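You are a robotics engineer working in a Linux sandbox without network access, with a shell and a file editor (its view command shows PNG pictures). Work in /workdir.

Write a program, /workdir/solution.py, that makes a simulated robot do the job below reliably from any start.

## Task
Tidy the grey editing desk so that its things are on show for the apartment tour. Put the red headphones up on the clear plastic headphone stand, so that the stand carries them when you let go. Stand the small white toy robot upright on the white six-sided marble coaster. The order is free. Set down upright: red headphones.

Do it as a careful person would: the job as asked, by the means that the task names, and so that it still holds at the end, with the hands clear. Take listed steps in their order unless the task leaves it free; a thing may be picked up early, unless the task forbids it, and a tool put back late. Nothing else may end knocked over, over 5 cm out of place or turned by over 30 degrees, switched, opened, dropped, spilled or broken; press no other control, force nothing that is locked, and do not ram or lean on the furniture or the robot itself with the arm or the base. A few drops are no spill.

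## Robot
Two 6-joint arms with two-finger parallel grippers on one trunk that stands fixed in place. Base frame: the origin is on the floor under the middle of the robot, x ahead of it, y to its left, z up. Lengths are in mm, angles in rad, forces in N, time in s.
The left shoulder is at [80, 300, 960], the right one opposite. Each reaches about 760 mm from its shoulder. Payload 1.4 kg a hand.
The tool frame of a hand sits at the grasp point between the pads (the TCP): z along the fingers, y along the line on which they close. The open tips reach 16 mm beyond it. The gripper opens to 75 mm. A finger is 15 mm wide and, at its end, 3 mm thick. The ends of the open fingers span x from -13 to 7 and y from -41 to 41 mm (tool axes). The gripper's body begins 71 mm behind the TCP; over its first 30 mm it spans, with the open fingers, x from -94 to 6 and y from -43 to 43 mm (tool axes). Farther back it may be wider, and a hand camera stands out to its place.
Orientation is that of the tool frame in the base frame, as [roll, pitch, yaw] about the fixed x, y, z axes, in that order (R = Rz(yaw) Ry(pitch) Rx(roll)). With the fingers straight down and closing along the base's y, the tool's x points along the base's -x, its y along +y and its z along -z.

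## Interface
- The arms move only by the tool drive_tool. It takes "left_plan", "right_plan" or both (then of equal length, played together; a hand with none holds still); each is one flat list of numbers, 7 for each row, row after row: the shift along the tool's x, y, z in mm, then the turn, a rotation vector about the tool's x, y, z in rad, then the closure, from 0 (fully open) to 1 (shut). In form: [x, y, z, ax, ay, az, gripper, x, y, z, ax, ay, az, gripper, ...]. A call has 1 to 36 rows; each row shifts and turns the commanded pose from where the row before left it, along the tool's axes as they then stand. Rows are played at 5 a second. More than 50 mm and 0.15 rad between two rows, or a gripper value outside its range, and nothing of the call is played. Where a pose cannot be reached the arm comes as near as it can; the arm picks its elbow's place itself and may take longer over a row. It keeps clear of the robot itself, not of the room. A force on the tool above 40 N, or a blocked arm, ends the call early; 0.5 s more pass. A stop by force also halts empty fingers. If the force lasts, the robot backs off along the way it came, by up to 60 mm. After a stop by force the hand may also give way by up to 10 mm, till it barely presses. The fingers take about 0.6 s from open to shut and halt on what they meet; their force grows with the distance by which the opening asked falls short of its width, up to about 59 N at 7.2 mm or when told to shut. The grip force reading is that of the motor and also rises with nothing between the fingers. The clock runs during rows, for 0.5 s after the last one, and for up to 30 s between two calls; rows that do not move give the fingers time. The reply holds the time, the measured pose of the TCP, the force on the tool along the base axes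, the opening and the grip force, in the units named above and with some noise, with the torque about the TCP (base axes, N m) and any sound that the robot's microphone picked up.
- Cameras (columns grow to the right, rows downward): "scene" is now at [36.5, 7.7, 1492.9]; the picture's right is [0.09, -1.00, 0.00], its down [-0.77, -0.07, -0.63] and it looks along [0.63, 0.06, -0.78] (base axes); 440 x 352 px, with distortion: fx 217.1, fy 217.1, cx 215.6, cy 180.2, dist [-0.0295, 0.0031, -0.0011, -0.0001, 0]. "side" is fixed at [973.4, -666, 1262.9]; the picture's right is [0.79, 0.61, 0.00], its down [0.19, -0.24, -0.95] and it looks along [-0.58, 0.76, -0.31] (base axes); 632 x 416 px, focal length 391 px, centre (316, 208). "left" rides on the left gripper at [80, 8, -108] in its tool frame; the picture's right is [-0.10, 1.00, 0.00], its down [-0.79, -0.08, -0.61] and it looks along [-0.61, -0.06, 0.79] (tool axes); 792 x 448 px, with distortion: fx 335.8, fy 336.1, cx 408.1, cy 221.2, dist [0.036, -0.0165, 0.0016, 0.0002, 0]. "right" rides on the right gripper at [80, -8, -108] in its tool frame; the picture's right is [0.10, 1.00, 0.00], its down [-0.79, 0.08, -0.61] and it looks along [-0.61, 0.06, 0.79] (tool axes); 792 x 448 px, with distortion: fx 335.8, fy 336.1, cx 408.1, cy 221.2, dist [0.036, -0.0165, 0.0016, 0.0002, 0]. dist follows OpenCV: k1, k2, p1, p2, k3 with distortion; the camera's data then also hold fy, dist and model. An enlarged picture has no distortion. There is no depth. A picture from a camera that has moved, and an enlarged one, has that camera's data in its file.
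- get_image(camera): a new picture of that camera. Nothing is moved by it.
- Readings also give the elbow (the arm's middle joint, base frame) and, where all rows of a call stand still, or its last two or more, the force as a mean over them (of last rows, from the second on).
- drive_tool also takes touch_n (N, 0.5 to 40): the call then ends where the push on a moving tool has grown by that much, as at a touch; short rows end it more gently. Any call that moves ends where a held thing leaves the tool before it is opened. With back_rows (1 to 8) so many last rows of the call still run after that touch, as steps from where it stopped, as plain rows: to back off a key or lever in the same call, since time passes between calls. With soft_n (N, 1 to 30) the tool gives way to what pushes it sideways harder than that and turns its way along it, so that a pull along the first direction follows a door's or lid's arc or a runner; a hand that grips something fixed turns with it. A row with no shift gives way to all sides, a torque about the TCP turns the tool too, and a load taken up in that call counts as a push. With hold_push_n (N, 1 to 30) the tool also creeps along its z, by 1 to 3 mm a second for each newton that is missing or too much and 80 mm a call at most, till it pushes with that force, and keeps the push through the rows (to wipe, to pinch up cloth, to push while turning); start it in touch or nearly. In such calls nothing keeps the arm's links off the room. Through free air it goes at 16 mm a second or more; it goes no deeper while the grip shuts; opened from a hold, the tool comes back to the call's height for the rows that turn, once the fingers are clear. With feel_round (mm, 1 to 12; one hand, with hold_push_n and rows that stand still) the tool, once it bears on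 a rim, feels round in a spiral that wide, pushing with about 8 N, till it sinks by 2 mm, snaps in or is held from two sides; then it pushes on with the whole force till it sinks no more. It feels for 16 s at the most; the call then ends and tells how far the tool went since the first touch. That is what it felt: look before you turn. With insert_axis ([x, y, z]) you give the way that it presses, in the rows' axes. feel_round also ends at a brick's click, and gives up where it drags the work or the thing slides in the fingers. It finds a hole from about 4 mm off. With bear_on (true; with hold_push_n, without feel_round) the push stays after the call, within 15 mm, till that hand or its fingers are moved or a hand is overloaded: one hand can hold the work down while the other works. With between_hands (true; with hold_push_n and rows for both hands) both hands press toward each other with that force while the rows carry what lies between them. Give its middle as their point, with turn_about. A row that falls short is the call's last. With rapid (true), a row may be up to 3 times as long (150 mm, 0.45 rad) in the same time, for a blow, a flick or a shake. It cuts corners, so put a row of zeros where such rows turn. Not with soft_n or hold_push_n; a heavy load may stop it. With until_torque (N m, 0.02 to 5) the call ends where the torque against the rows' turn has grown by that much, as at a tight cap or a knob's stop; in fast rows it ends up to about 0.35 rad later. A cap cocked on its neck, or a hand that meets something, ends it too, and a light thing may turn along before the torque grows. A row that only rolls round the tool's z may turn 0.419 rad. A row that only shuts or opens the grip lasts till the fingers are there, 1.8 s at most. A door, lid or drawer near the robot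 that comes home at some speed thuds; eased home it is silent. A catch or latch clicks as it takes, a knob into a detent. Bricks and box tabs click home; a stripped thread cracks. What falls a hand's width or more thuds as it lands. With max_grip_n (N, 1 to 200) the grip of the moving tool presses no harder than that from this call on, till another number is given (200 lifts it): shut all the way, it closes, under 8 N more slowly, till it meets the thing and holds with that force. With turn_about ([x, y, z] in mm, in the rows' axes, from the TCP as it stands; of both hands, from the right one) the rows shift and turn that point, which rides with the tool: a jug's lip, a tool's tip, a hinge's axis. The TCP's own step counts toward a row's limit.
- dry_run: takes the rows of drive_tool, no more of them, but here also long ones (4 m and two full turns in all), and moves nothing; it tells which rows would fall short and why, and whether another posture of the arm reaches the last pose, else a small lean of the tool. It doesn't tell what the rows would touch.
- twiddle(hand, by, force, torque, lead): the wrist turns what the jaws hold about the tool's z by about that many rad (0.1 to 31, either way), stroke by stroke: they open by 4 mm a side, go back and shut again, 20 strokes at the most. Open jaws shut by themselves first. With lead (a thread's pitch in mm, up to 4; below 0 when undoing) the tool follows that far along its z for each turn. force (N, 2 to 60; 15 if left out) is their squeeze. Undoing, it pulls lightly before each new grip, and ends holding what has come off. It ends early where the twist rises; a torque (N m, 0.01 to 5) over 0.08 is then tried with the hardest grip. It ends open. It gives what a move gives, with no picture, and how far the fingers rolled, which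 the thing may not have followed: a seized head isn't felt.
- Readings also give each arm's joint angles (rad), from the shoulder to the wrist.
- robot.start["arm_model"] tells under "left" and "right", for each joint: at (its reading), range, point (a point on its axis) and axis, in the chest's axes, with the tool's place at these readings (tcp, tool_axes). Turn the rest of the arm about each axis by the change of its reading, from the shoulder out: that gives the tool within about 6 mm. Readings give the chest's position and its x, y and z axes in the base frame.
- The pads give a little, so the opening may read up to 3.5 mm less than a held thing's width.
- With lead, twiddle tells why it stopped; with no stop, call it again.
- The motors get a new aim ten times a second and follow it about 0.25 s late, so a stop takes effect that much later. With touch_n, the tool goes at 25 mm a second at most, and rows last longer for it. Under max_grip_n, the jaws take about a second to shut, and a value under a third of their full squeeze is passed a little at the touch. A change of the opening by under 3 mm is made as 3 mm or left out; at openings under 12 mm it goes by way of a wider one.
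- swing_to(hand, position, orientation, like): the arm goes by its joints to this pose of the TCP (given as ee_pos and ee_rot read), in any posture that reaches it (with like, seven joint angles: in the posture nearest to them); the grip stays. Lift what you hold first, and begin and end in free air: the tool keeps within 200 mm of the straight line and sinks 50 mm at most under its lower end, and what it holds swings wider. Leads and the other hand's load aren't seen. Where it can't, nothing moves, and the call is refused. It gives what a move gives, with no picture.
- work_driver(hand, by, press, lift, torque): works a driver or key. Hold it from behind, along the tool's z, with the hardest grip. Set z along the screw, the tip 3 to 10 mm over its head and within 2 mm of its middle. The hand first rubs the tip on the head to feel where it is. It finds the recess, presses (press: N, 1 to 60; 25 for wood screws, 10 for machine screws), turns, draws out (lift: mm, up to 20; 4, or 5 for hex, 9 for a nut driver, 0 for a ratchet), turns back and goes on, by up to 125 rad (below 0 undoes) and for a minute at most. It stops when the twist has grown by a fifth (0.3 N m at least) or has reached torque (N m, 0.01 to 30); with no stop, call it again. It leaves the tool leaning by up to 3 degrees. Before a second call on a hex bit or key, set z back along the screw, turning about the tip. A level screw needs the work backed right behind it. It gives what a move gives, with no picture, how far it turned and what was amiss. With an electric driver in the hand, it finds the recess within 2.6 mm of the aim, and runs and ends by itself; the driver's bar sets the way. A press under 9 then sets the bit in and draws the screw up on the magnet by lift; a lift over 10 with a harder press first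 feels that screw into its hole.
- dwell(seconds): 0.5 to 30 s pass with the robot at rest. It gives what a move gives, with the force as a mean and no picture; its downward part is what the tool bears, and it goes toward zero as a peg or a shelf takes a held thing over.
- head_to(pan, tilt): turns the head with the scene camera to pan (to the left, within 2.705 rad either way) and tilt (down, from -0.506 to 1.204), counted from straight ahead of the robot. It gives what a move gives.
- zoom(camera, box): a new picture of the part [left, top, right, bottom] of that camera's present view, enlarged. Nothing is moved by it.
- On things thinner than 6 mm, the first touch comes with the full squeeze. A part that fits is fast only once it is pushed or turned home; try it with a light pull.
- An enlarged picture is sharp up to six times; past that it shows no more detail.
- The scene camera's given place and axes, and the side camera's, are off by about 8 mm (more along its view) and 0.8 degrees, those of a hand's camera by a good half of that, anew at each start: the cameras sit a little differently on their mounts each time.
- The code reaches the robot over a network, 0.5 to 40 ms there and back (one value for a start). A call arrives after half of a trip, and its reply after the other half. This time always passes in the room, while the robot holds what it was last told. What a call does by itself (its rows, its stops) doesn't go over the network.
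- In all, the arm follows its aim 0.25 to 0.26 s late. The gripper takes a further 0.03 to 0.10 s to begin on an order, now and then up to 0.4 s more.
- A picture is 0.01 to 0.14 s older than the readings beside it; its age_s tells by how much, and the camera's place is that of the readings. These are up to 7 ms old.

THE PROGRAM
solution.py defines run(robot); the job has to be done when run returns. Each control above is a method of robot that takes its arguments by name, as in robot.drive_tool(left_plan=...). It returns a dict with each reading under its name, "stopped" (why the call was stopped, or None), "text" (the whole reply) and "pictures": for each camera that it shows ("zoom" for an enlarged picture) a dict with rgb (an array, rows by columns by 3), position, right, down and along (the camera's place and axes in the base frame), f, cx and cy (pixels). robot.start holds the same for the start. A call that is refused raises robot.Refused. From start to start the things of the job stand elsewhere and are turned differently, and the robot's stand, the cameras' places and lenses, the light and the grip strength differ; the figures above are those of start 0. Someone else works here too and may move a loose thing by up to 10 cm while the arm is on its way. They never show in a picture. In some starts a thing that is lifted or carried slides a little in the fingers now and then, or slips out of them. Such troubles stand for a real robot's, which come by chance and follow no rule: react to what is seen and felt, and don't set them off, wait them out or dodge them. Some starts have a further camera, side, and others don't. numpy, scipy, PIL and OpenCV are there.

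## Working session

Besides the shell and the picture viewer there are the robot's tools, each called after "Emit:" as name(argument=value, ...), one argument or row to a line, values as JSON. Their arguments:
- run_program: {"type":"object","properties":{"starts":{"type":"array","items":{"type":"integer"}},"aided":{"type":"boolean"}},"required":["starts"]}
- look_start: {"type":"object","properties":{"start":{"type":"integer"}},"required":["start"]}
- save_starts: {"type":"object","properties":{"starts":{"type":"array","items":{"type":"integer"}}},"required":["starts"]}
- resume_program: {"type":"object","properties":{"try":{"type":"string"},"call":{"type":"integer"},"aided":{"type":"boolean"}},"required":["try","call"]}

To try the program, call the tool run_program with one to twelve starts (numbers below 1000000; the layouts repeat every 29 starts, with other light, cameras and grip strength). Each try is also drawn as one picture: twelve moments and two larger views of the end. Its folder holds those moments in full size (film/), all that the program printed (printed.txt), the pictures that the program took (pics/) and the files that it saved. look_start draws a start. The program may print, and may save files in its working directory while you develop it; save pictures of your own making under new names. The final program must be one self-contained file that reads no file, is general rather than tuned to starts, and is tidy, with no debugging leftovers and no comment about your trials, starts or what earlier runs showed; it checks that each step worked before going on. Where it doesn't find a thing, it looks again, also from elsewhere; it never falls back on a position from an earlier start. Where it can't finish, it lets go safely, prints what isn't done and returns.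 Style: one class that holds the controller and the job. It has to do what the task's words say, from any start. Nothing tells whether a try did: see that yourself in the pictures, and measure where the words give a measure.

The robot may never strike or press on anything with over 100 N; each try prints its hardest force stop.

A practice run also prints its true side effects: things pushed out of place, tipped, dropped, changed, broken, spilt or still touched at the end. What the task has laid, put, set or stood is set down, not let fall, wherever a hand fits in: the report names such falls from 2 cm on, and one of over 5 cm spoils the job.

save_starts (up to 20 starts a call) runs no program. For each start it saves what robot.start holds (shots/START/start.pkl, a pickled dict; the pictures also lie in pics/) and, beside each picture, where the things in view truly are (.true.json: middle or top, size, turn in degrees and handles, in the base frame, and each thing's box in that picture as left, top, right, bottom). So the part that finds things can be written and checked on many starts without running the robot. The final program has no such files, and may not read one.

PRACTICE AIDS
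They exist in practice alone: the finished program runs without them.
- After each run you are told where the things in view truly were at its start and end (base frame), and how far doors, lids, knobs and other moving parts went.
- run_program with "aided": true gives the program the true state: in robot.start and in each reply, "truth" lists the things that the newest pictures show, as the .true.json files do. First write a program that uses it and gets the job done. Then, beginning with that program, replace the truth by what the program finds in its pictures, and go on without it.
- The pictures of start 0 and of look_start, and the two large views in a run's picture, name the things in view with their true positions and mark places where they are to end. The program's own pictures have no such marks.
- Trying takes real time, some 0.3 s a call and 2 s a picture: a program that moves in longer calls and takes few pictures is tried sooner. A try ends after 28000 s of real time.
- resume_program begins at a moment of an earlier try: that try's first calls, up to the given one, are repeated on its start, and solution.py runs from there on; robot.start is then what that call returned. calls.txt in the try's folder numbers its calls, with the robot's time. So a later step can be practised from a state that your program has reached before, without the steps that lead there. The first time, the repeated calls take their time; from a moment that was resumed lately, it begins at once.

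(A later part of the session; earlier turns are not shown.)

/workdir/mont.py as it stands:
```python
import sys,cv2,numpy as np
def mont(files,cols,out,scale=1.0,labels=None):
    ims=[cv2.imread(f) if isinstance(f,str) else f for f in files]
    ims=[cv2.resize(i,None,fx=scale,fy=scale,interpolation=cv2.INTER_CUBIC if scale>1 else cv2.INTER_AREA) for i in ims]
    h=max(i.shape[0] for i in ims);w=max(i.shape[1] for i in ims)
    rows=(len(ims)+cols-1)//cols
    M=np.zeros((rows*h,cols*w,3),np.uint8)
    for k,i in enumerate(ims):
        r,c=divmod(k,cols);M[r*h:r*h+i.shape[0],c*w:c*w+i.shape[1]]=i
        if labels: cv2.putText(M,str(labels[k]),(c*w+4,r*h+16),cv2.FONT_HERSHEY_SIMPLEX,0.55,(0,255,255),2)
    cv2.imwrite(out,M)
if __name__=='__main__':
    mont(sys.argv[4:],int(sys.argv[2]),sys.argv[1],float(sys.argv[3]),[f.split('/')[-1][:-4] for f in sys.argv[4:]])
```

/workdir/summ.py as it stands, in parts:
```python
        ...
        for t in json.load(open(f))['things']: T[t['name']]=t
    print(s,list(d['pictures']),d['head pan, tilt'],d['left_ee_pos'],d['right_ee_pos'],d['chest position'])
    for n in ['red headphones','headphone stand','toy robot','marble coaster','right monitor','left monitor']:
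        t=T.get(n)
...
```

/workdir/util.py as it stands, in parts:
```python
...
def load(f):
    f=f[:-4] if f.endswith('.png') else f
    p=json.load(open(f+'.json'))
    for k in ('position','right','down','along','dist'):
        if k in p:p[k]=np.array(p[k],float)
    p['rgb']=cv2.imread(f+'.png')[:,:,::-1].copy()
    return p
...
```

View /workdir/v/a.png

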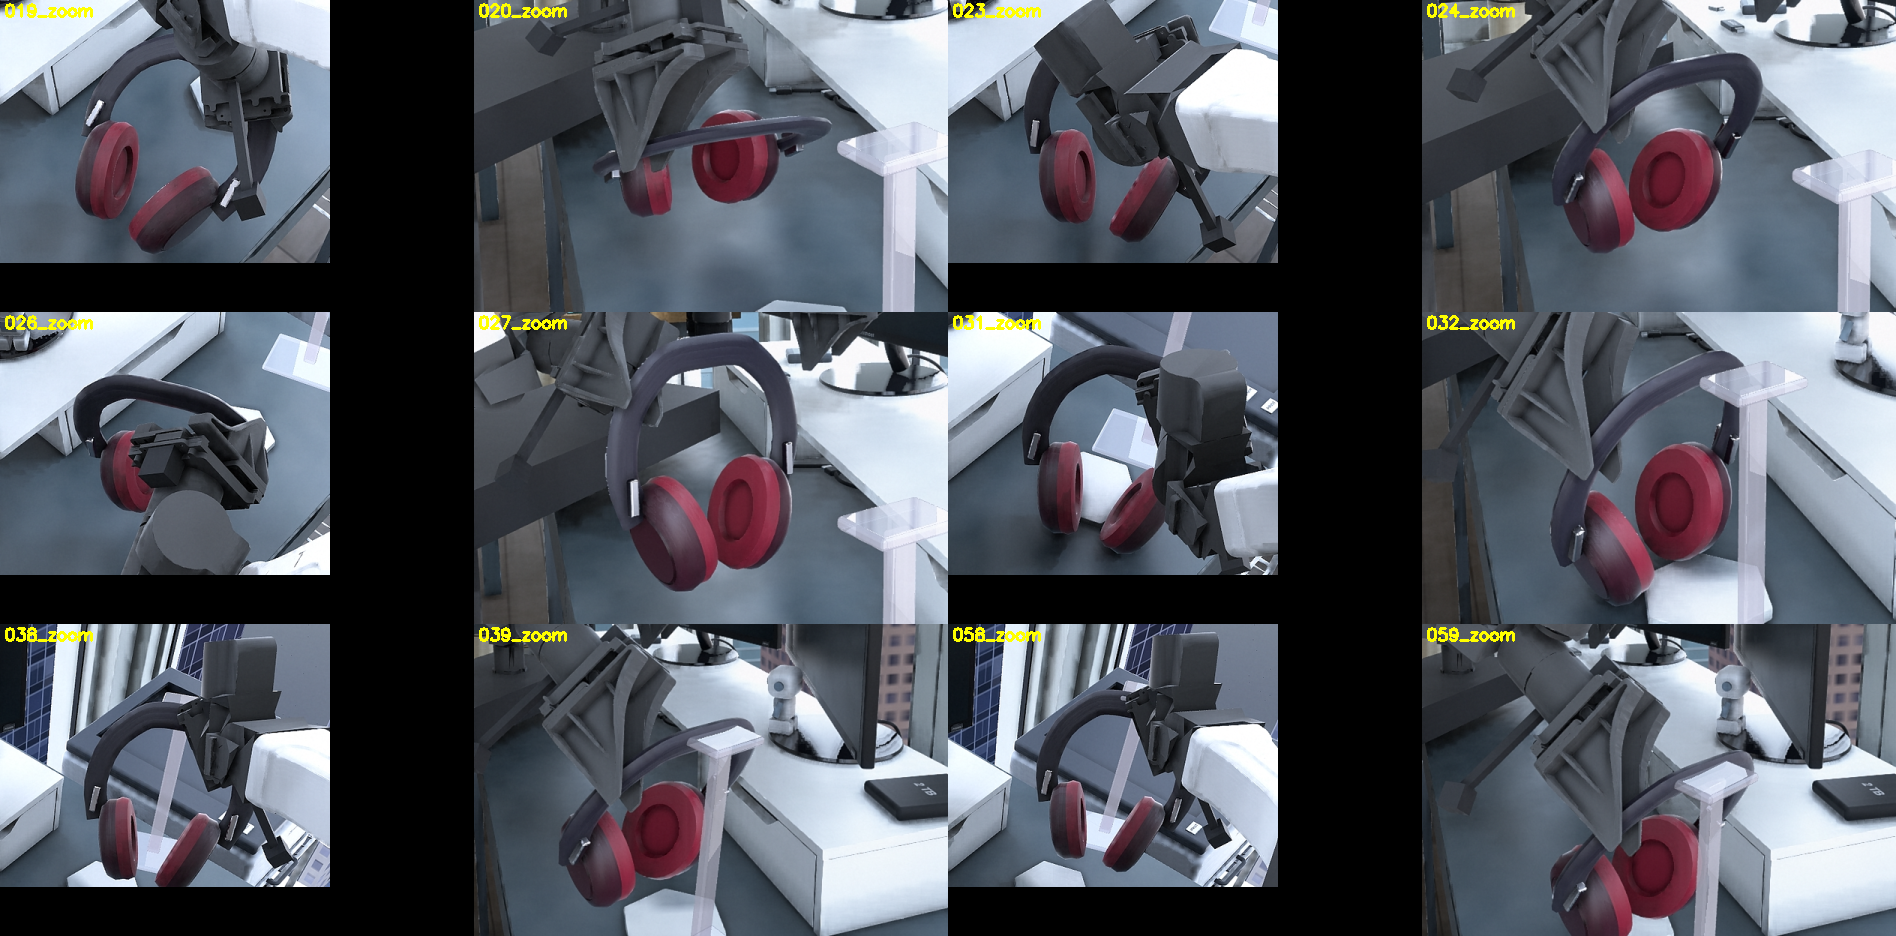

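View /workdir/v/b.png

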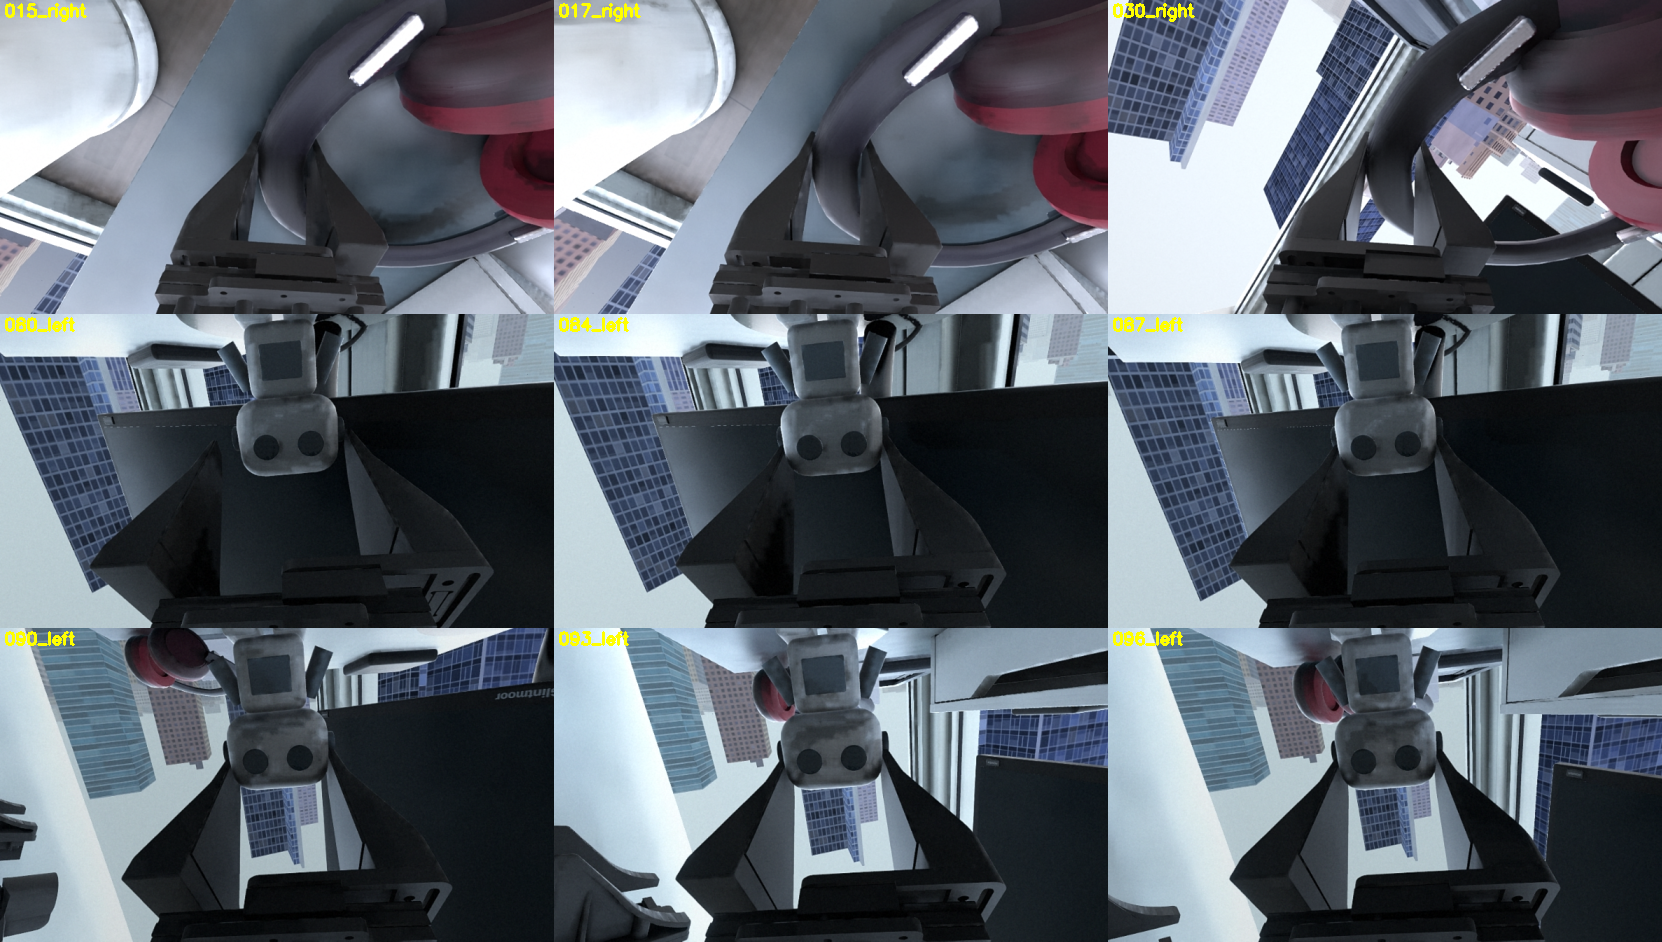

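```bash
cd /workdir; cat > show.py <<'E'
import sys,re,glob
d=sys.argv[1] if len(sys.argv)>1 else sorted(glob.glob('runs/*'))[-1]
last={}
for l in open(d+'/printed.txt'):
    l=l.rstrip()
    if l.startswith('       '):
        n=l.split('[')[0]
        if last.get(n)==l: continue
        last[n]=l
    if re.match(r'\d+ (drive_tool .* None$|get_image|zoom)',l): print(l.split()[0],l.split()[1][0],end=' ');continue
    print(l)
E
cat > solution.py <<'E'
import numpy as np, pickle, time
from scipy.spatial.transform import Rotation as Rot
np.set_printoptions(precision=1,suppress=True,linewidth=200)
def tool(az,pitch,roll=0):
    az,pitch,roll=np.radians([az,pitch,roll])
    z=np.array([np.cos(az)*np.cos(pitch),np.sin(az)*np.cos(pitch),-np.sin(pitch)]);y=np.array([-np.sin(az),np.cos(az),0])
    return np.c_[np.cross(y,z),y,z]@Rot.from_rotvec([0,0,roll]).as_matrix()
def Rz(a):return Rot.from_euler('z',a,degrees=True).as_matrix()
def Rx(a):return Rot.from_euler('x',a,degrees=True).as_matrix()
class Lost(Exception):pass
class J:
    def __init__(s,robot):
        s.r=robot;s.last=robot.start;s.log=[]
        s.cmd={h:s.pose(h) for h in('left','right')};s.g={'left':0,'right':0}
        s.scene=robot.start['pictures']['scene'];s.side=robot.start['pictures'].get('side')
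        s.truth={t['name']:t for t in robot.start['truth']}
    def pose(s,h): return np.array(s.last[h+'_ee_pos']),Rot.from_euler('xyz',s.last[h+'_ee_rot']).as_matrix()
    def call(s,name,**k):
        t=time.time();r=getattr(s.r,name)(**k)
        s.log.append((name,k,{a:b for a,b in r.items() if a!='pictures'},list(r.get('pictures',{}))))
        if 'left_ee_pos' in r:s.last=r
        print(len(s.log),name,'%.1f'%(time.time()-t),list(r.get('pictures',{})),r.get('time_s'),r['stopped'])
        for t in r.get('truth',[]): s.truth[t['name']]=t
        return r
    def move(s,h,p=None,R=None,g=None,v=30,w=0.12,still=0,**k):
        p0,R0=s.cmd[h];p=p0 if p is None else np.array(p,float);R=R0 if R is None else R
        if g is not None:s.g[h]=g
        rv=Rot.from_matrix(R0.T@R).as_rotvec();n=int(max(1,np.ceil(np.linalg.norm(p-p0)/v),np.ceil(np.linalg.norm(rv)/w)))
        rows=[]
        for i in range(n):
            Ri=R0@Rot.from_rotvec(rv*i/n).as_matrix()
            rows+=[*(Ri.T@(p-p0)/n),*(rv/n),s.g[h]]
        rows+=[0,0,0,0,0,0,s.g[h]]*still
        r=s.call('drive_tool',**{h+'_plan':[float(x) for x in rows]},**k)
        s.cmd[h]=(p,R);a,B=s.pose(h)
        extra=[l for l in r['text'].split('\n') if not l.startswith(('left_','right_','chest','head','time','truth','left joints','right joints','stopped'))]
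        if extra:print('!!!',extra)
        if r['stopped'] or 'out of reach' in r['text']: s.cmd[h]=(a,B)
        print('   ',h,'cmd',p,'err',a-p,np.degrees(Rot.from_matrix(B@R.T).as_rotvec()),'F',r[h+'_ft_force'],'gap',r[h+'_finger_gap'],r[h+'_grasp_force'])
        for n in('red headphones','toy robot','headphone stand','marble coaster'):
            t=s.truth[n];print('      ',n,t['centre'],t['yaw'],t['tilt'])
        if s.g[h]==1 and r[h+'_finger_gap']<8: raise Lost(h)
        return r
    def zoom(s,cam,X,rad):
        p=s.scene if cam=='scene' else s.side
        if p is None:return
        d=np.array(X,float)-p['position'];z=d@p['along'];u,v=p['cx']+p['f']*(d@p['right'])/z, p['cy']+p['f']*(d@p['down'])/z
        h=rad*p['f']/z;H,W=p['rgb'].shape[:2]
        return s.call('zoom',camera=cam,box=[int(max(0,u-h)),int(max(0,v-h)),int(min(W,u+h)),int(min(H,v+h))])
    def go(s,h,p,R=None,n=2,tol=2.5,**k):
        p=np.array(p,float);s.move(h,p+(s.cmd[h][0]-s.pose(h)[0])*k.pop('keep',0),R,**k)
        for i in range(n):
            e=p-s.pose(h)[0]
            if np.linalg.norm(e)<tol:break
            s.move(h,s.cmd[h][0]+e)
    def C(s,n):return np.array(s.truth[n]['centre'])
HP,ST,CO,TOY='red headphones','headphone stand','marble coaster','toy robot'
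def phones(j):
    C=j.C
    a=np.radians(72)
    y=np.array([np.sin(a),0,-np.cos(a)]);z=np.array([0,-1,0.]);G=np.c_[np.cross(y,z),y,z];g=np.array([-84,0,48.])
    def aim():
        Ro=Rz(j.truth[HP]['yaw'])@Rx(101);return C(HP)+Ro@g,Ro@G
    gp,Rg=aim()
    j.move('right',gp-Rg[:,2]*140+Rg[:,0]*60,Rg)
    j.call('get_image',camera='right')
    gp,Rg=aim()
    j.move('right',gp-Rg[:,2]*60,Rg)
    j.call('get_image',camera='right')
    while np.linalg.norm(aim()[0]-gp)>5:
        gp,Rg=aim();j.move('right',gp-Rg[:,2]*60,Rg)
    j.go('right',gp,v=15)
    j.move('right',g=1,still=2)
    j.call('get_image',camera='right')
    hp=C(HP);yaw=j.truth[HP]['yaw']
    j.move('right',gp+[0,0,45],v=15)
    def put(c,R,**k): j.move('right',c+R@g+[0,0,15],R@G,**k)
    st=C(ST)
    az=np.degrees(np.arctan2(st[1],st[0]-36))+15;f=Rz(az)[:,0]
    c1=np.array([hp[0]+20,hp[1]-40,870])
    put(c1,Rz(yaw+10)@Rx(55),v=25,w=0.1)
    Rf=Rz(az+90)
    tgt=np.array([st[0],st[1],935])
    put((tgt-f*120+c1)/2+[0,0,25],Rz(az+75)@Rx(15),v=25,w=0.1)
    j.zoom('scene',C(HP),140);j.zoom('side',C(HP),140)
    st=C(ST);tgt=np.array([st[0],st[1],935])
    put(tgt-f*120,Rf,v=25,w=0.1)
    j.move('right',R=Rot.from_matrix(Rf@G@j.pose('right')[1].T).as_matrix()@j.cmd['right'][1])
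    j.call('get_image',camera='right')
    j.zoom('scene',(C(HP)+C(ST))/2,200);j.zoom('side',C(HP),140)
    def servo(d,n=2,v=10):
        for i in range(n):
            st=C(ST);e=np.array([st[0],st[1],935])-f*d-C(HP)
            if np.linalg.norm(e)<2:break
            j.move('right',j.cmd['right'][0]+e,v=v)
    servo(70,3)
    j.zoom('scene',tgt-f*30,170)
    servo(35,1)
    j.zoom('scene',tgt,170)
    servo(0,2)
    j.call('get_image',camera='right')
    j.zoom('scene',tgt,170);j.zoom('side',tgt,170)
    for k in range(6):
        j.move('right',j.cmd['right'][0]-[0,0,7])
    j.zoom('scene',tgt,170)
    j.move('right',g=0.25,still=3)
    j.move('right',j.cmd['right'][0]-f*80,v=15)
    j.move('right',[330,-360,970],tool(-10,50),g=0)
    j.zoom('scene',tgt,170);j.zoom('side',tgt,170)
def toy(j):
    C=j.C
    def aim():
        az=j.truth[TOY]['yaw']+90
        return C(TOY)+[0,0,29]-3*Rz(az)[:,0],tool(az,25),Rz(az)[:,0]
    h,Rt,f=aim()
    j.move('left',h-f*110+[0,0,40],Rt)
    j.call('get_image',camera='left')
    h,Rt,f=aim()
    j.go('left',h-f*50+[0,0,10],Rt,n=1)
    j.call('get_image',camera='left')
    while np.linalg.norm(aim()[0]-h)>5:
        h,Rt,f=aim();j.go('left',h-f*50+[0,0,10],Rt,n=1)
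    j.go('left',h,v=10,n=1)
    j.move('left',g=1,max_grip_n=30,still=4)
    j.call('get_image',camera='left')
    j.move('left',j.cmd['left'][0]-f*10+[0,0,35],v=15)
    co=C(CO)
    az=np.degrees(np.arctan2(co[1]-300,co[0]-60));f=Rz(az)[:,0]
    j.move('left',h+[-120,-100,25],tool(az,25),v=25)
    j.zoom('scene',C(TOY),90)
    co=C(CO)
    t=np.array([co[0],co[1],848])-f*10
    j.move('left',t+[0,0,45]-f*50,v=25)
    j.zoom('scene',co+[0,0,50],120)
    co=C(CO)
    t=np.array([co[0],co[1],848])-f*10
    j.move('left',t+[0,0,25],v=20)
    j.zoom('scene',co+[0,0,50],120)
    for k in range(5):
        j.move('left',j.cmd['left'][0]-[0,0,7])
    j.call('get_image',camera='left')
    j.move('left',g=0,still=3)
    j.move('left',j.cmd['left'][0]-f*70+[0,0,40],v=15)
    j.call('get_image',camera='left')
    j.move('left',[380,200,970],tool(-15,50))
    j.zoom('scene',co+[0,0,50],120)
def run(robot):
    j=J(robot)
    try:
        j.call('head_to',pan=-0.1,tilt=0.85)
        j.move('left',j.cmd['left'][0]+[0,0,50])
        j.move('left',[330,330,980],tool(5,60))
        j.move('right',[330,-360,970],tool(-10,60))
        j.scene=j.call('get_image',camera='scene')['pictures']['scene']
        j.zoom('scene',j.C(HP),170);j.zoom('scene',j.C(ST),200);j.zoom('scene',j.C(TOY),120);j.zoom('scene',j.C(CO),120)
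        for step,h in((phones,'right'),(toy,'left')):
            try: step(j)
            except Lost:
                print('LOST',h);j.call('dwell',seconds=2);j.move(h,g=0,still=2)
                j.move(h,j.cmd[h][0]+[-40,0,60]);j.move(h,[330,360*(1 if h=='left' else -1),980],tool(0,60))
                j.call('get_image',camera='scene');j.zoom('scene',j.C(HP if h=='right' else TOY),150)
    finally:
        pickle.dump(j.log,open('log.pkl','wb'))
E
```

```text
(no output)
```

Emit:
run_program(
  starts=[9,13],
  aided=true,
)

```text
start 9: the program ran to its end; ended at 62 s after 76 calls; force stops 0; side effects: none; picture: runs/006_start9/film.png
truly, at the start (base frame, mm): red headphones middle [425.0, 28.0, 794.0], turned 45.0 degrees; headphone stand middle [721.0, -250.0, 880.0], turned 62.0 degrees; toy robot middle [674.0, 172.0, 917.0], turned -93.0 degrees; marble coaster middle [584.0, -122.0, 765.0], turned 136.0 degrees; video cable middle [390.0, 434.0, 763.0]; wide video plug middle [273.0, 416.0, 764.0], turned -148.0 degrees; left monitor power button middle [562.0, 442.0, 936.0], slid to -0.0 (shut 0.0, open 2.0); left monitor middle [356.0, 580.0, 935.0], turned -26.0 degrees; memory stick middle [208.0, 530.0, 864.0], turned -41.0 degrees; left monitor screen middle [347.0, 563.0, 1080.0], turned to -0.0 degrees (shut -2.0, open 18.0); right desk drawer middle [560.0, -45.0, 683.0], slid to 0.0 (shut 0.0, open 180.0); right monitor middle [744.0, 192.0, 935.0], turned -66.0 degrees; left desk drawer middle [104.0, 411.0, 683.0], slid to 0.0 (shut 0.0, open 300.0); right monitor screen middle [726.0, 186.0, 1080.0], turned to -0.0 degrees (shut -2.0, open 18.0); left white drawer middle [192.0, 637.0, 792.0], slid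 to 0.0 (shut 0.0, open 180.0); card reader middle [192.0, 656.0, 868.0], turned -57.0 degrees
truly, at the end (base frame, mm): red headphones middle [731.0, -252.0, 905.0], turned 81.0 degrees; headphone stand middle [722.0, -249.0, 880.0], turned 62.0 degrees; toy robot middle [578.0, -128.0, 819.0], turned -129.0 degrees; marble coaster middle [584.0, -122.0, 765.0], turned 136.0 degrees; video cable middle [390.0, 434.0, 763.0]; wide video plug middle [273.0, 416.0, 764.0], turned -148.0 degrees; right monitor screen middle [726.0, 186.0, 1080.0], turned to -0.1 degrees (shut -2.0, open 18.0); right monitor middle [744.0, 192.0, 935.0], turned -66.0 degrees; left monitor screen middle [347.0, 563.0, 1080.0], turned to -0.0 degrees (shut -2.0, open 18.0); memory stick middle [208.0, 530.0, 864.0], turned -41.0 degrees; left monitor middle [356.0, 580.0, 935.0], turned -26.0 degrees; right desk drawer middle [560.0, -45.0, 683.0], slid to 0.0 (shut 0.0, open 180.0); right white drawer middle [759.0, 70.0, 792.0], slid to 0.0 (shut 0.0, open 180.0)
truly, parts that move: left monitor power button slides from 0 (shut) to 2 (open) mm: -0 at the start, -0 to -0 on the way, -0 at the end; left monitor screen turns from -2 (shut) to 18 (open) degrees: -0 at the start, -0 to -0 on the way, -0 at the end; right desk drawer slides from 0 (shut) to 180 (open) mm: 0 at the start, 0 to 0 on the way, 0 at the end; left desk drawer slides from 0 (shut) to 300 (open) mm: 0 at the start, 0 to 0 on the way, 0 at the end; right monitor screen turns from -2 (shut) to 18 (open) degrees: -0 at the start, -0.1 to -0 on the way, -0.1 at the end; left white drawer slides from 0 (shut) to 180 (open) mm: 0 at the start, 0 to 0 on the way, 0 at the end; right white drawer slides from 0 (shut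) to 180 (open) mm: 0 at the start, 0 to 0 on the way, 0 at the end; printer print button slides from 0 (shut) to 2 (open) mm: -0 at the start, -0 to -0 on the way, -0 at the end
ive_tool 1.6 [] 54.3 None
    left cmd [ 576.2 -115.7  859. ] err [-3.6  2.4 -1.9] [ 0.7  0.9 -0.2] F [-5.8, 4.6, 2.1] gap 52.5 26.8
       red headphones [731.0, -252.0, 905.0] 81.0 3
       toy robot [571.0, -123.0, 823.0] -129.0 2
       headphone stand [722.0, -249.0, 880.0] 62.0 0
       marble coaster [584.0, -122.0, 765.0] 136.0 0
68 drive_tool 1.8 [] 55.0 None
    left cmd [ 576.2 -115.7  852. ] err [-2.5  1.2  1.5] [ 0.5  0.7 -0.3] F [-3.5, 2.1, 1.8] gap 52.5 26.4
       red headphones [731.0, -252.0, 905.0] 81.0 3
       toy robot [573.0, -124.0, 820.0] -129.0 2
       headphone stand [722.0, -249.0, 880.0] 62.0 0
       marble coaster [584.0, -122.0, 765.0] 136.0 0
69 drive_tool 1.8 [] 55.8 None
    left cmd [ 576.2 -115.7  845. ] err [-0.1 -0.5  8.3] [-0.1 -0.2 -0.2] F [1.8, -1.0, 2.0] gap 52.5 27.2
       red headphones [731.0, -252.0, 905.0] 81.0 3
       toy robot [575.0, -127.0, 819.0] -129.0 1
       headphone stand [722.0, -249.0, 880.0] 62.0 0
       marble coaster [584.0, -122.0, 765.0] 136.0 0
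70 drive_tool 1.5 [] 56.5 None
    left cmd [ 576.2 -115.7  838. ] err [ 2.1 -1.3 14.1] [-0.7 -0.8 -0.3] F [-5.9, 4.3, 3.7] gap 52.5 27.2
       red headphones [731.0, -252.0, 905.0] 81.0 3
       toy robot [578.0, -128.0, 819.0] -129.0 1
       headphone stand [722.0, -249.0, 880.0] 62.0 0
       marble coaster [584.0, -122.0, 765.0] 136.0 0
71 get_image 2.9 ['left'] None None
72 drive_tool 2.3 [] 58.0 None
    left cmd [ 576.2 -115.7  838. ] err [ 1.6 -1.8 14.3] [-0.7 -0.8 -0.1] F [-2.7, 1.7, 1.6] gap 75.0 0.0
       red headphones [731.0, -252.0, 905.0] 81.0 3
       toy robot [578.0, -128.0, 819.0] -129.0 0
       headphone stand [722.0, -249.0, 880.0] 62.0 0
       marble coaster [584.0, -122.0, 765.0] 136.0 0
73 drive_tool 3.2 [] 59.7 None
    left cmd [521.7 -71.8 878. ] err [-0.1  0.  -7.9] [ 0.6  0.8 -0.1] F [7.1, -5.8, -1.8] gap 75.0 0.1
       red headphones [731.0, -252.0, 905.0] 81.0 3
       toy robot [578.0, -128.0, 819.0] -129.0 0
       headphone stand [722.0, -249.0, 880.0] 62.0 0
       marble coaster [584.0, -122.0, 765.0] 136.0 0
74 get_image 1.4 ['left'] None None
75 drive_tool 3.7 [] 62.5 None
    left cmd [380. 200. 970.] err [ 1.5 -0.6 -2.1] [0.2 0.  0.1] F [0.3, -1.5, -1.7] gap 75.0 0.0
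       red headphones [731.0, -252.0, 905.0] 81.0 3
       toy robot [578.0, -128.0, 819.0] -129.0 0
       headphone stand [722.0, -249.0, 880.0] 62.0 0
       marble coaster [584.0, -122.0, 765.0] 136.0 0
76 zoom 0.9 ['zoom'] None None

start 13: the program ran to its end; ended at 63 s after 75 calls; force stops 0; side effects: none; picture: runs/006_start13/film.png
truly, at the start (base frame, mm): red headphones middle [425.0, 28.0, 794.0], turned 45.0 degrees; headphone stand middle [711.0, -250.0, 880.0], turned 104.0 degrees; toy robot middle [674.0, 172.0, 917.0], turned -93.0 degrees; marble coaster middle [624.0, -105.0, 765.0], turned 52.0 degrees; wide video plug middle [273.0, 416.0, 764.0], turned -148.0 degrees; left monitor middle [356.0, 580.0, 935.0], turned -26.0 degrees; memory stick middle [208.0, 530.0, 864.0], turned -41.0 degrees; left monitor screen middle [347.0, 563.0, 1080.0], turned to -0.0 degrees (shut -2.0, open 18.0); right desk drawer middle [560.0, -45.0, 683.0], slid to 0.0 (shut 0.0, open 180.0); right monitor middle [744.0, 192.0, 935.0], turned -66.0 degrees; left desk drawer middle [104.0, 411.0, 683.0], slid to 0.0 (shut 0.0, open 300.0); right monitor screen middle [726.0, 186.0, 1080.0], turned to -0.0 degrees (shut -2.0, open 18.0); left white drawer middle [192.0, 637.0, 792.0], slid to 0.0 (shut 0.0, open 180.0); card reader middle [192.0, 656.0, 868.0], turned -57.0 degrees; printer power button middle [794.0, -391.0, 777.0], slid to -0.0 (shut 0.0, open 2.0); right white drawer middle [759.0, 70.0, 792.0], slid to 0.0 (shut 0.0, open 180.0)
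truly, at the end (base frame, mm): red headphones middle [704.0, -250.0, 904.0], turned 91.0 degrees; headphone stand middle [713.0, -250.0, 880.0], turned 104.0 degrees; toy robot middle [623.0, -95.0, 819.0], turned -126.0 degrees; marble coaster middle [624.0, -105.0, 765.0], turned 52.0 degrees; wide video plug middle [273.0, 416.0, 764.0], turned -148.0 degrees; right monitor screen middle [726.0, 186.0, 1080.0], turned to -0.1 degrees (shut -2.0, open 18.0); right monitor middle [744.0, 192.0, 935.0], turned -66.0 degrees; left monitor screen middle [347.0, 563.0, 1080.0], turned to -0.0 degrees (shut -2.0, open 18.0); memory stick middle [208.0, 530.0, 864.0], turned -41.0 degrees; left monitor middle [356.0, 580.0, 935.0], turned -26.0 degrees; right desk drawer middle [560.0, -45.0, 683.0], slid to 0.0 (shut 0.0, open 180.0); right white drawer middle [759.0, 70.0, 792.0], slid to 0.0 (shut 0.0, open 180.0); left desk drawer middle [104.0, 411.0, 683.0], slid to 0.0 (shut 0.0, open 300.0)
truly, parts that move: left monitor screen turns from -2 (shut) to 18 (open) degrees: -0 at the start, -0 to -0 on the way, -0 at the end; right desk drawer slides from 0 (shut) to 180 (open) mm: 0 at the start, 0 to 0 on the way, 0 at the end; left desk drawer slides from 0 (shut) to 300 (open) mm: 0 at the start, 0 to 0 on the way, 0 at the end; right monitor screen turns from -2 (shut) to 18 (open) degrees: -0 at the start, -0.1 to -0 on the way, -0.1 at the end; left white drawer slides from 0 (shut) to 180 (open) mm: 0 at the start, 0 to 0 on the way, 0 at the end; printer power button slides from 0 (shut) to 2 (open) mm: -0 at the start, -0 to -0 on the way, -0 at the end; right white drawer slides from 0 (shut) to 180 (open) mm: 0 at the start, 0 to 0 on the way, 0 at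 the end; printer print button slides from 0 (shut) to 2 (open) mm: -0 at the start, -0 to -0 on the way, -0 at the end
0] 52.0 0
66 drive_tool 1.4 [] 54.3 None
    left cmd [615.9 -99.2 859. ] err [-2.9  3.1 -0.6] [ 0.6  1.  -0.4] F [-8.3, 5.0, 1.9] gap 52.5 32.2
       red headphones [704.0, -250.0, 904.0] 91.0 1
       toy robot [617.0, -91.0, 826.0] -126.0 2
       headphone stand [713.0, -250.0, 880.0] 104.0 0
       marble coaster [624.0, -105.0, 765.0] 52.0 0
67 drive_tool 1.3 [] 55.0 None
    left cmd [615.9 -99.2 852. ] err [-2.4  1.7 -0.1] [ 0.6  1.  -0.4] F [-4.5, 4.2, 0.9] gap 52.5 31.6
       red headphones [704.0, -250.0, 904.0] 91.0 1
       toy robot [617.0, -91.0, 820.0] -126.0 2
       headphone stand [713.0, -250.0, 880.0] 104.0 0
       marble coaster [624.0, -105.0, 765.0] 52.0 0
68 drive_tool 1.6 [] 55.7 None
    left cmd [615.9 -99.2 845. ] err [-0.2  1.1  6.7] [ 0.   0.2 -0.4] F [-1.0, 1.3, 3.2] gap 52.5 31.8
       red headphones [704.0, -250.0, 904.0] 91.0 1
       toy robot [619.0, -93.0, 819.0] -126.0 1
       headphone stand [713.0, -250.0, 880.0] 104.0 0
       marble coaster [624.0, -105.0, 765.0] 52.0 0
69 drive_tool 1.8 [] 56.4 None
    left cmd [615.9 -99.2 838. ] err [ 1.9 -0.8 13.2] [-0.5 -0.5 -0.4] F [-0.7, -0.1, 3.5] gap 52.5 31.5
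       red headphones [704.0, -250.0, 904.0] 91.0 1
       toy robot [622.0, -95.0, 819.0] -126.0 0
       headphone stand [713.0, -250.0, 880.0] 104.0 0
       marble coaster [624.0, -105.0, 765.0] 52.0 0
70 get_image 2.9 ['left'] None None
71 drive_tool 3.0 [] 58.3 None
    left cmd [615.9 -99.2 838. ] err [ 1.5 -1.2 13. ] [-0.5 -0.7 -0.3] F [0.3, -0.3, 1.8] gap 75.1 0.1
       red headphones [704.0, -250.0, 904.0] 91.0 1
       toy robot [623.0, -95.0, 819.0] -126.0 0
       headphone stand [713.0, -250.0, 880.0] 104.0 0
       marble coaster [624.0, -105.0, 765.0] 52.0 0
72 drive_tool 3.2 [] 60.0 None
    left cmd [559.  -58.3 878. ] err [ -1.5   0.5 -10.7] [ 0.7  0.8 -0.1] F [7.1, -4.2, -2.2] gap 75.1 0.1
       red headphones [704.0, -250.0, 904.0] 91.0 1
       toy robot [623.0, -95.0, 819.0] -126.0 0
       headphone stand [713.0, -250.0, 880.0] 104.0 0
       marble coaster [624.0, -105.0, 765.0] 52.0 0
73 get_image 1.4 ['left'] None None
74 drive_tool 3.7 [] 62.8 None
    left cmd [380. 200. 970.] err [ 1.7 -4.6 -0.7] [-0.1 -0.5 -0.2] F [3.0, -2.8, -0.1] gap 75.1 0.0
       red headphones [704.0, -250.0, 904.0] 91.0 1
       toy robot [623.0, -95.0, 819.0] -126.0 0
       headphone stand [713.0, -250.0, 880.0] 104.0 0
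       marble coaster [624.0, -105.0, 765.0] 52.0 0
75 zoom 0.9 ['zoom'] None None
```

```bash
cd /workdir; ls runs; python3 show.py runs/*6_start9
```

```text
003_start0
004_start0
005_start9
006_start13
006_start9
1 head_to 2.4 [] 1.1 None
2 d     left cmd [396.3 299.7 937.8] err [-2.2  0.  -5.6] [ 0.1  0.9 -0. ] F [-2.4, 0.7, -2.1] gap 75.0 0.1
       red headphones [425.0, 28.0, 794.0] 45.0 101
       toy robot [674.0, 172.0, 917.0] -93.0 0
       headphone stand [721.0, -250.0, 880.0] 62.0 0
       marble coaster [584.0, -122.0, 765.0] 136.0 0
3 d     left cmd [330. 330. 980.] err [ 2.2 -0.3  1.4] [0.4 0.1 0.1] F [3.3, -0.3, 3.2] gap 75.0 0.2
4 d     right cmd [ 330. -360.  970.] err [0.4 0.6 0.3] [-0.1  0.3  0.1] F [3.1, -1.2, 1.4] gap 75.0 0.1
5 g 6 z 7 z 8 z 9 z 10 d     right cmd [365.1 -57.1 933.2] err [-0.1 -2.8  1.4] [-0.3 -0.6  0.1] F [-8.4, -6.1, -2.5] gap 75.0 0.1
11 g 12 d     right cmd [407.  -72.8 843.7] err [-2.5  0.2  2. ] [-0.4  0.2  0.1] F [-8.6, -2.9, -0.1] gap 75.0 0.1
13 g 14 d     right cmd [398.9 -64.7 784.8] err [ 4.1 -0.9  5.6] [-0.  -0.9  0.1] F [4.8, 1.4, 0.4] gap 75.0 0.1
15 d     right cmd [394.8 -63.8 779.3] err [ 3.1 -1.6  4.6] [-0.2 -0.5  0.2] F [-1.2, -1.2, 1.8] gap 75.0 0.1
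16 d     right cmd [394.8 -63.8 779.3] err [3.5 0.4 4.2] [ 0.5 -0.7  0.4] F [3.5, 1.2, 2.2] gap 30.7 56.3
       red headphones [428.0, 26.0, 794.0] 42.0 101
17 g 18 d     right cmd [398.9 -64.7 829.8] err [ -5.   -8.  -15.9] [-2.7  1.1  0.1] F [-2.7, -1.5, -3.5] gap 30.7 56.4
       red headphones [425.0, 18.0, 817.0] 42.0 99
19 d     right cmd [ 427.3 -104.4  912.5] err [ -5.   -6.2 -11.3] [-2.   2.4  0.1] F [4.4, 4.4, -2.0] gap 30.7 56.0
       red headphones [444.0, -23.0, 873.0] 50.0 56
20 d     right cmd [ 507.6 -209.9  988.9] err [ -7.5  -1.4 -20.9] [-2.7  4.6  0.4] F [2.7, 2.9, -4.7] gap 30.7 55.9
       red headphones [508.0, -127.0, 915.0] 70.0 21
21 z 22 z 23 d     right cmd [ 594.1 -323.1  998. ] err [ -9.5  -0.5 -27.7] [-1.3  5.5 -0.1] F [-5.9, 0.5, -0.7] gap 30.7 56.1
       red headphones [584.0, -236.0, 915.0] 85.0 9
24 d     right cmd [ 594.1 -323.1  998. ] err [ -3.1   1.  -19.6] [-1.5  4.5  0.2] F [-0.1, 1.3, 0.2] gap 30.7 56.1
       red headphones [596.0, -233.0, 925.0] 85.0 4
25 g 26 z 27 z 28 d     right cmd [ 649.3 -333.9 1008. ] err [ -6.5   0.8 -23.6] [-1.5  4.6 -0.1] F [-6.6, 0.7, -2.8] gap 30.7 56.1
       red headphones [648.0, -243.0, 930.0] 85.0 5
29 d     right cmd [ 652.6 -334.8 1013. ] err [ -6.    1.7 -24.3] [-1.5  4.6 -0. ] F [-4.2, 1.1, -1.5] gap 30.7 56.3
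       red headphones [652.0, -243.0, 935.0] 85.0 5
30 z 31 d     right cmd [ 686.8 -338.7 1013. ] err [ -5.8   1.2 -25.4] [-1.5  4.7 -0.1] F [-7.2, 0.8, -1.3] gap 30.7 55.8
       red headphones [686.0, -247.0, 933.0] 85.0 5
32 z 33 d     right cmd [ 721.8 -341.7 1015. ] err [ -6.   -0.6 -26.7] [-1.5  5.  -0.3] F [-5.1, 0.2, -1.7] gap 30.7 57.0
       red headphones [721.0, -253.0, 934.0] 85.0 5
       headphone stand [722.0, -249.0, 880.0] 62.0 0
34 d     right cmd [ 722.8 -337.7 1016. ] err [ -6.1  -3.2 -27.1] [-1.5  5.  -0.3] F [-7.2, 0.2, -2.2] gap 30.7 56.5
       red headphones [722.0, -253.0, 934.0] 85.0 5
35 g 36 z 37 z 38 d     right cmd [ 722.8 -337.7 1009. ] err [ -5.3  -3.  -28.5] [-1.5  5.6 -0.3] F [-0.3, -0.7, 0.1] gap 30.7 55.7
       red headphones [722.0, -253.0, 925.0] 85.0 5
39 d     right cmd [ 722.8 -337.7 1002. ] err [ -4.6  -3.1 -26.6] [-1.5  5.5 -0.3] F [-1.9, -0.1, -0.4] gap 30.7 56.3
       red headphones [723.0, -253.0, 921.0] 85.0 5
40 d     right cmd [ 722.8 -337.7  995. ] err [ -3.5  -3.1 -22.7] [-1.5  5.  -0.3] F [-3.0, -0.2, 0.8] gap 30.7 56.4
       red headphones [725.0, -253.0, 918.0] 84.0 5
41 d     right cmd [ 722.8 -337.7  988. ] err [ -3.1  -3.4 -19. ] [-1.5  4.5 -0.3] F [-0.2, -1.8, 1.0] gap 30.7 56.3
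       red headphones [726.0, -253.0, 914.0] 85.0 5
42 d     right cmd [ 722.8 -337.7  981. ] err [ -2.6  -3.8 -12.1] [-1.6  3.4 -0.3] F [3.1, -0.8, 0.2] gap 30.7 55.9
       red headphones [727.0, -253.0, 914.0] 85.0 4
       headphone stand [722.0, -248.0, 880.0] 62.0 0
43 d     right cmd [ 722.8 -337.7  974. ] err [-1.7 -3.3 -6.3] [-1.6  2.3 -0.4] F [-0.4, -0.1, 2.2] gap 30.7 55.8
       red headphones [729.0, -253.0, 914.0] 85.0 4
44 z 45 d     right cmd [ 722.8 -337.7  974. ] err [-0.9 -2.  -2.7] [-0.6  1.1 -0.3] F [-1.6, -0.2, 0.5] gap 56.7 0.1
       red headphones [731.0, -252.0, 905.0] 81.0 3
       headphone stand [722.0, -249.0, 880.0] 62.0 0
46 d     right cmd [ 643.1 -330.7  974. ] err [ 1.8 -1.2 -5.9] [-0.5  1.1 -0. ] F [5.6, -1.1, -2.7] gap 56.7 0.1
47 d     right cmd [ 330. -360.  970.] err [-1.   1.4 -2.6] [-0.1  0.4  0.2] F [-3.0, 1.4, -4.4] gap 74.5 0.0
48 z 49 z 50 d     left cmd [561.2 177.9 986. ] err [-4.   1.2 -2.3] [-0.   0.8  0. ] F [-6.4, 1.9, -1.6] gap 75.0 0.0
51 g 52 d     left cmd [621.1 174.8 956. ] err [-4.5  0.2 -0.2] [0.1 0.7 0.1] F [-6.5, 0.5, -0.4] gap 75.0 0.2
53 d     left cmd [625.5 174.5 956.2] err [-2.8 -1.   1.2] [-0.   0.2  0.1] F [-5.6, 1.3, 0.1] gap 75.0 0.0
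54 g 55 d     left cmd [671.  172.2 946. ] err [-0.8 -0.4  4.2] [-0.2 -0.3  0.1] F [-9.0, 1.2, -0.9] gap 75.0 0.1
56 d     left cmd [671.8 172.5 941.8] err [-1.7 -0.7  4.1] [-0.1  0.   0.2] F [-3.4, -0.1, 1.3] gap 75.0 0.0
57 d     left cmd [671.8 172.5 941.8] err [ 0.1 -0.1  6.1] [-0.  -0.5 -0.1] F [-4.4, 1.2, 1.6] gap 52.5 27.0
       toy robot [674.0, 165.0, 917.0] -93.0 0
58 g 59 d     left cmd [661.8 173.  976.8] err [ -3.7   1.2 -22.8] [ 0.8  2.6 -0.1] F [-0.8, 0.8, -2.7] gap 52.5 27.6
       toy robot [659.0, 170.0, 921.0] -93.0 3
60 d     left cmd [551.   72.2 971. ] err [  0.1   1.9 -10.3] [0.6 1.8 0.5] F [6.8, -2.2, -0.6] gap 52.5 26.7
       toy robot [552.0, 66.0, 927.0] -128.0 3
61 z 62 d     left cmd [537.3 -84.4 893. ] err [-5.3  4.4 -6.5] [ 1.2  1.5 -0.5] F [-4.9, 4.7, 0.3] gap 52.5 26.9
       toy robot [531.0, -89.0, 853.0] -129.0 3
63 z 64 d     left cmd [ 576.2 -115.7  873. ] err [-4.1  2.1 -3.1] [ 0.5  0.6 -0.4] F [-8.4, 6.3, 0.2] gap 52.5 26.6
       toy robot [571.0, -123.0, 836.0] -129.0 2
65 z 66 d     left cmd [ 576.2 -115.7  866. ] err [-4.9  3.4 -5.2] [ 1.   1.3 -0.3] F [-1.6, 1.4, 1.0] gap 52.5 26.7
       toy robot [570.0, -122.0, 826.0] -129.0 3
67 d     left cmd [ 576.2 -115.7  859. ] err [-3.6  2.4 -1.9] [ 0.7  0.9 -0.2] F [-5.8, 4.6, 2.1] gap 52.5 26.8
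       toy robot [571.0, -123.0, 823.0] -129.0 2
68 d     left cmd [ 576.2 -115.7  852. ] err [-2.5  1.2  1.5] [ 0.5  0.7 -0.3] F [-3.5, 2.1, 1.8] gap 52.5 26.4
       toy robot [573.0, -124.0, 820.0] -129.0 2
69 d     left cmd [ 576.2 -115.7  845. ] err [-0.1 -0.5  8.3] [-0.1 -0.2 -0.2] F [1.8, -1.0, 2.0] gap 52.5 27.2
       toy robot [575.0, -127.0, 819.0] -129.0 1
70 d     left cmd [ 576.2 -115.7  838. ] err [ 2.1 -1.3 14.1] [-0.7 -0.8 -0.3] F [-5.9, 4.3, 3.7] gap 52.5 27.2
       toy robot [578.0, -128.0, 819.0] -129.0 1
71 g 72 d     left cmd [ 576.2 -115.7  838. ] err [ 1.6 -1.8 14.3] [-0.7 -0.8 -0.1] F [-2.7, 1.7, 1.6] gap 75.0 0.0
       toy robot [578.0, -128.0, 819.0] -129.0 0
73 d     left cmd [521.7 -71.8 878. ] err [-0.1  0.  -7.9] [ 0.6  0.8 -0.1] F [7.1, -5.8, -1.8] gap 75.0 0.1
74 g 75 d     left cmd [380. 200. 970.] err [ 1.5 -0.6 -2.1] [0.2 0.  0.1] F [0.3, -1.5, -1.7] gap 75.0 0.0
76 z 
```

```bash
cd /workdir/runs/006_start9/pics; python3 ../../../mont.py ../../../v/a.png 5 0.8 $(ls *zoom.png *scene.png| tail -n +2) ; python3 ../../../mont.py ../../../v/b.png 3 0.7 $(ls *right.png *left.png | tail -n +3); ls *.png | tr '\n' ' '; cd /workdir; sed -i 's/^class Lost/_f=open("dev.txt","w")\ndef print(*a):\n    _f.write(" ".join(str(x) for x in a)+"\\n");_f.flush()\nclass Lost/' solution.py; sed -i "s#d+'/printed.txt'#d+'/dev.txt'#" show.py
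```

```text
000_left.png 000_right.png 000_scene.png 000_side.png 006_scene.png 007_zoom.png 008_zoom.png 009_zoom.png 010_zoom.png 012_right.png 014_right.png 019_right.png 024_zoom.png 025_zoom.png 028_right.png 029_zoom.png 030_zoom.png 034_zoom.png 036_zoom.png 039_right.png 040_zoom.png 041_zoom.png 049_zoom.png 054_zoom.png 055_zoom.png 058_left.png 061_left.png 066_left.png 069_zoom.png 071_zoom.png 074_zoom.png 080_left.png 084_left.png 086_zoom.png 
```

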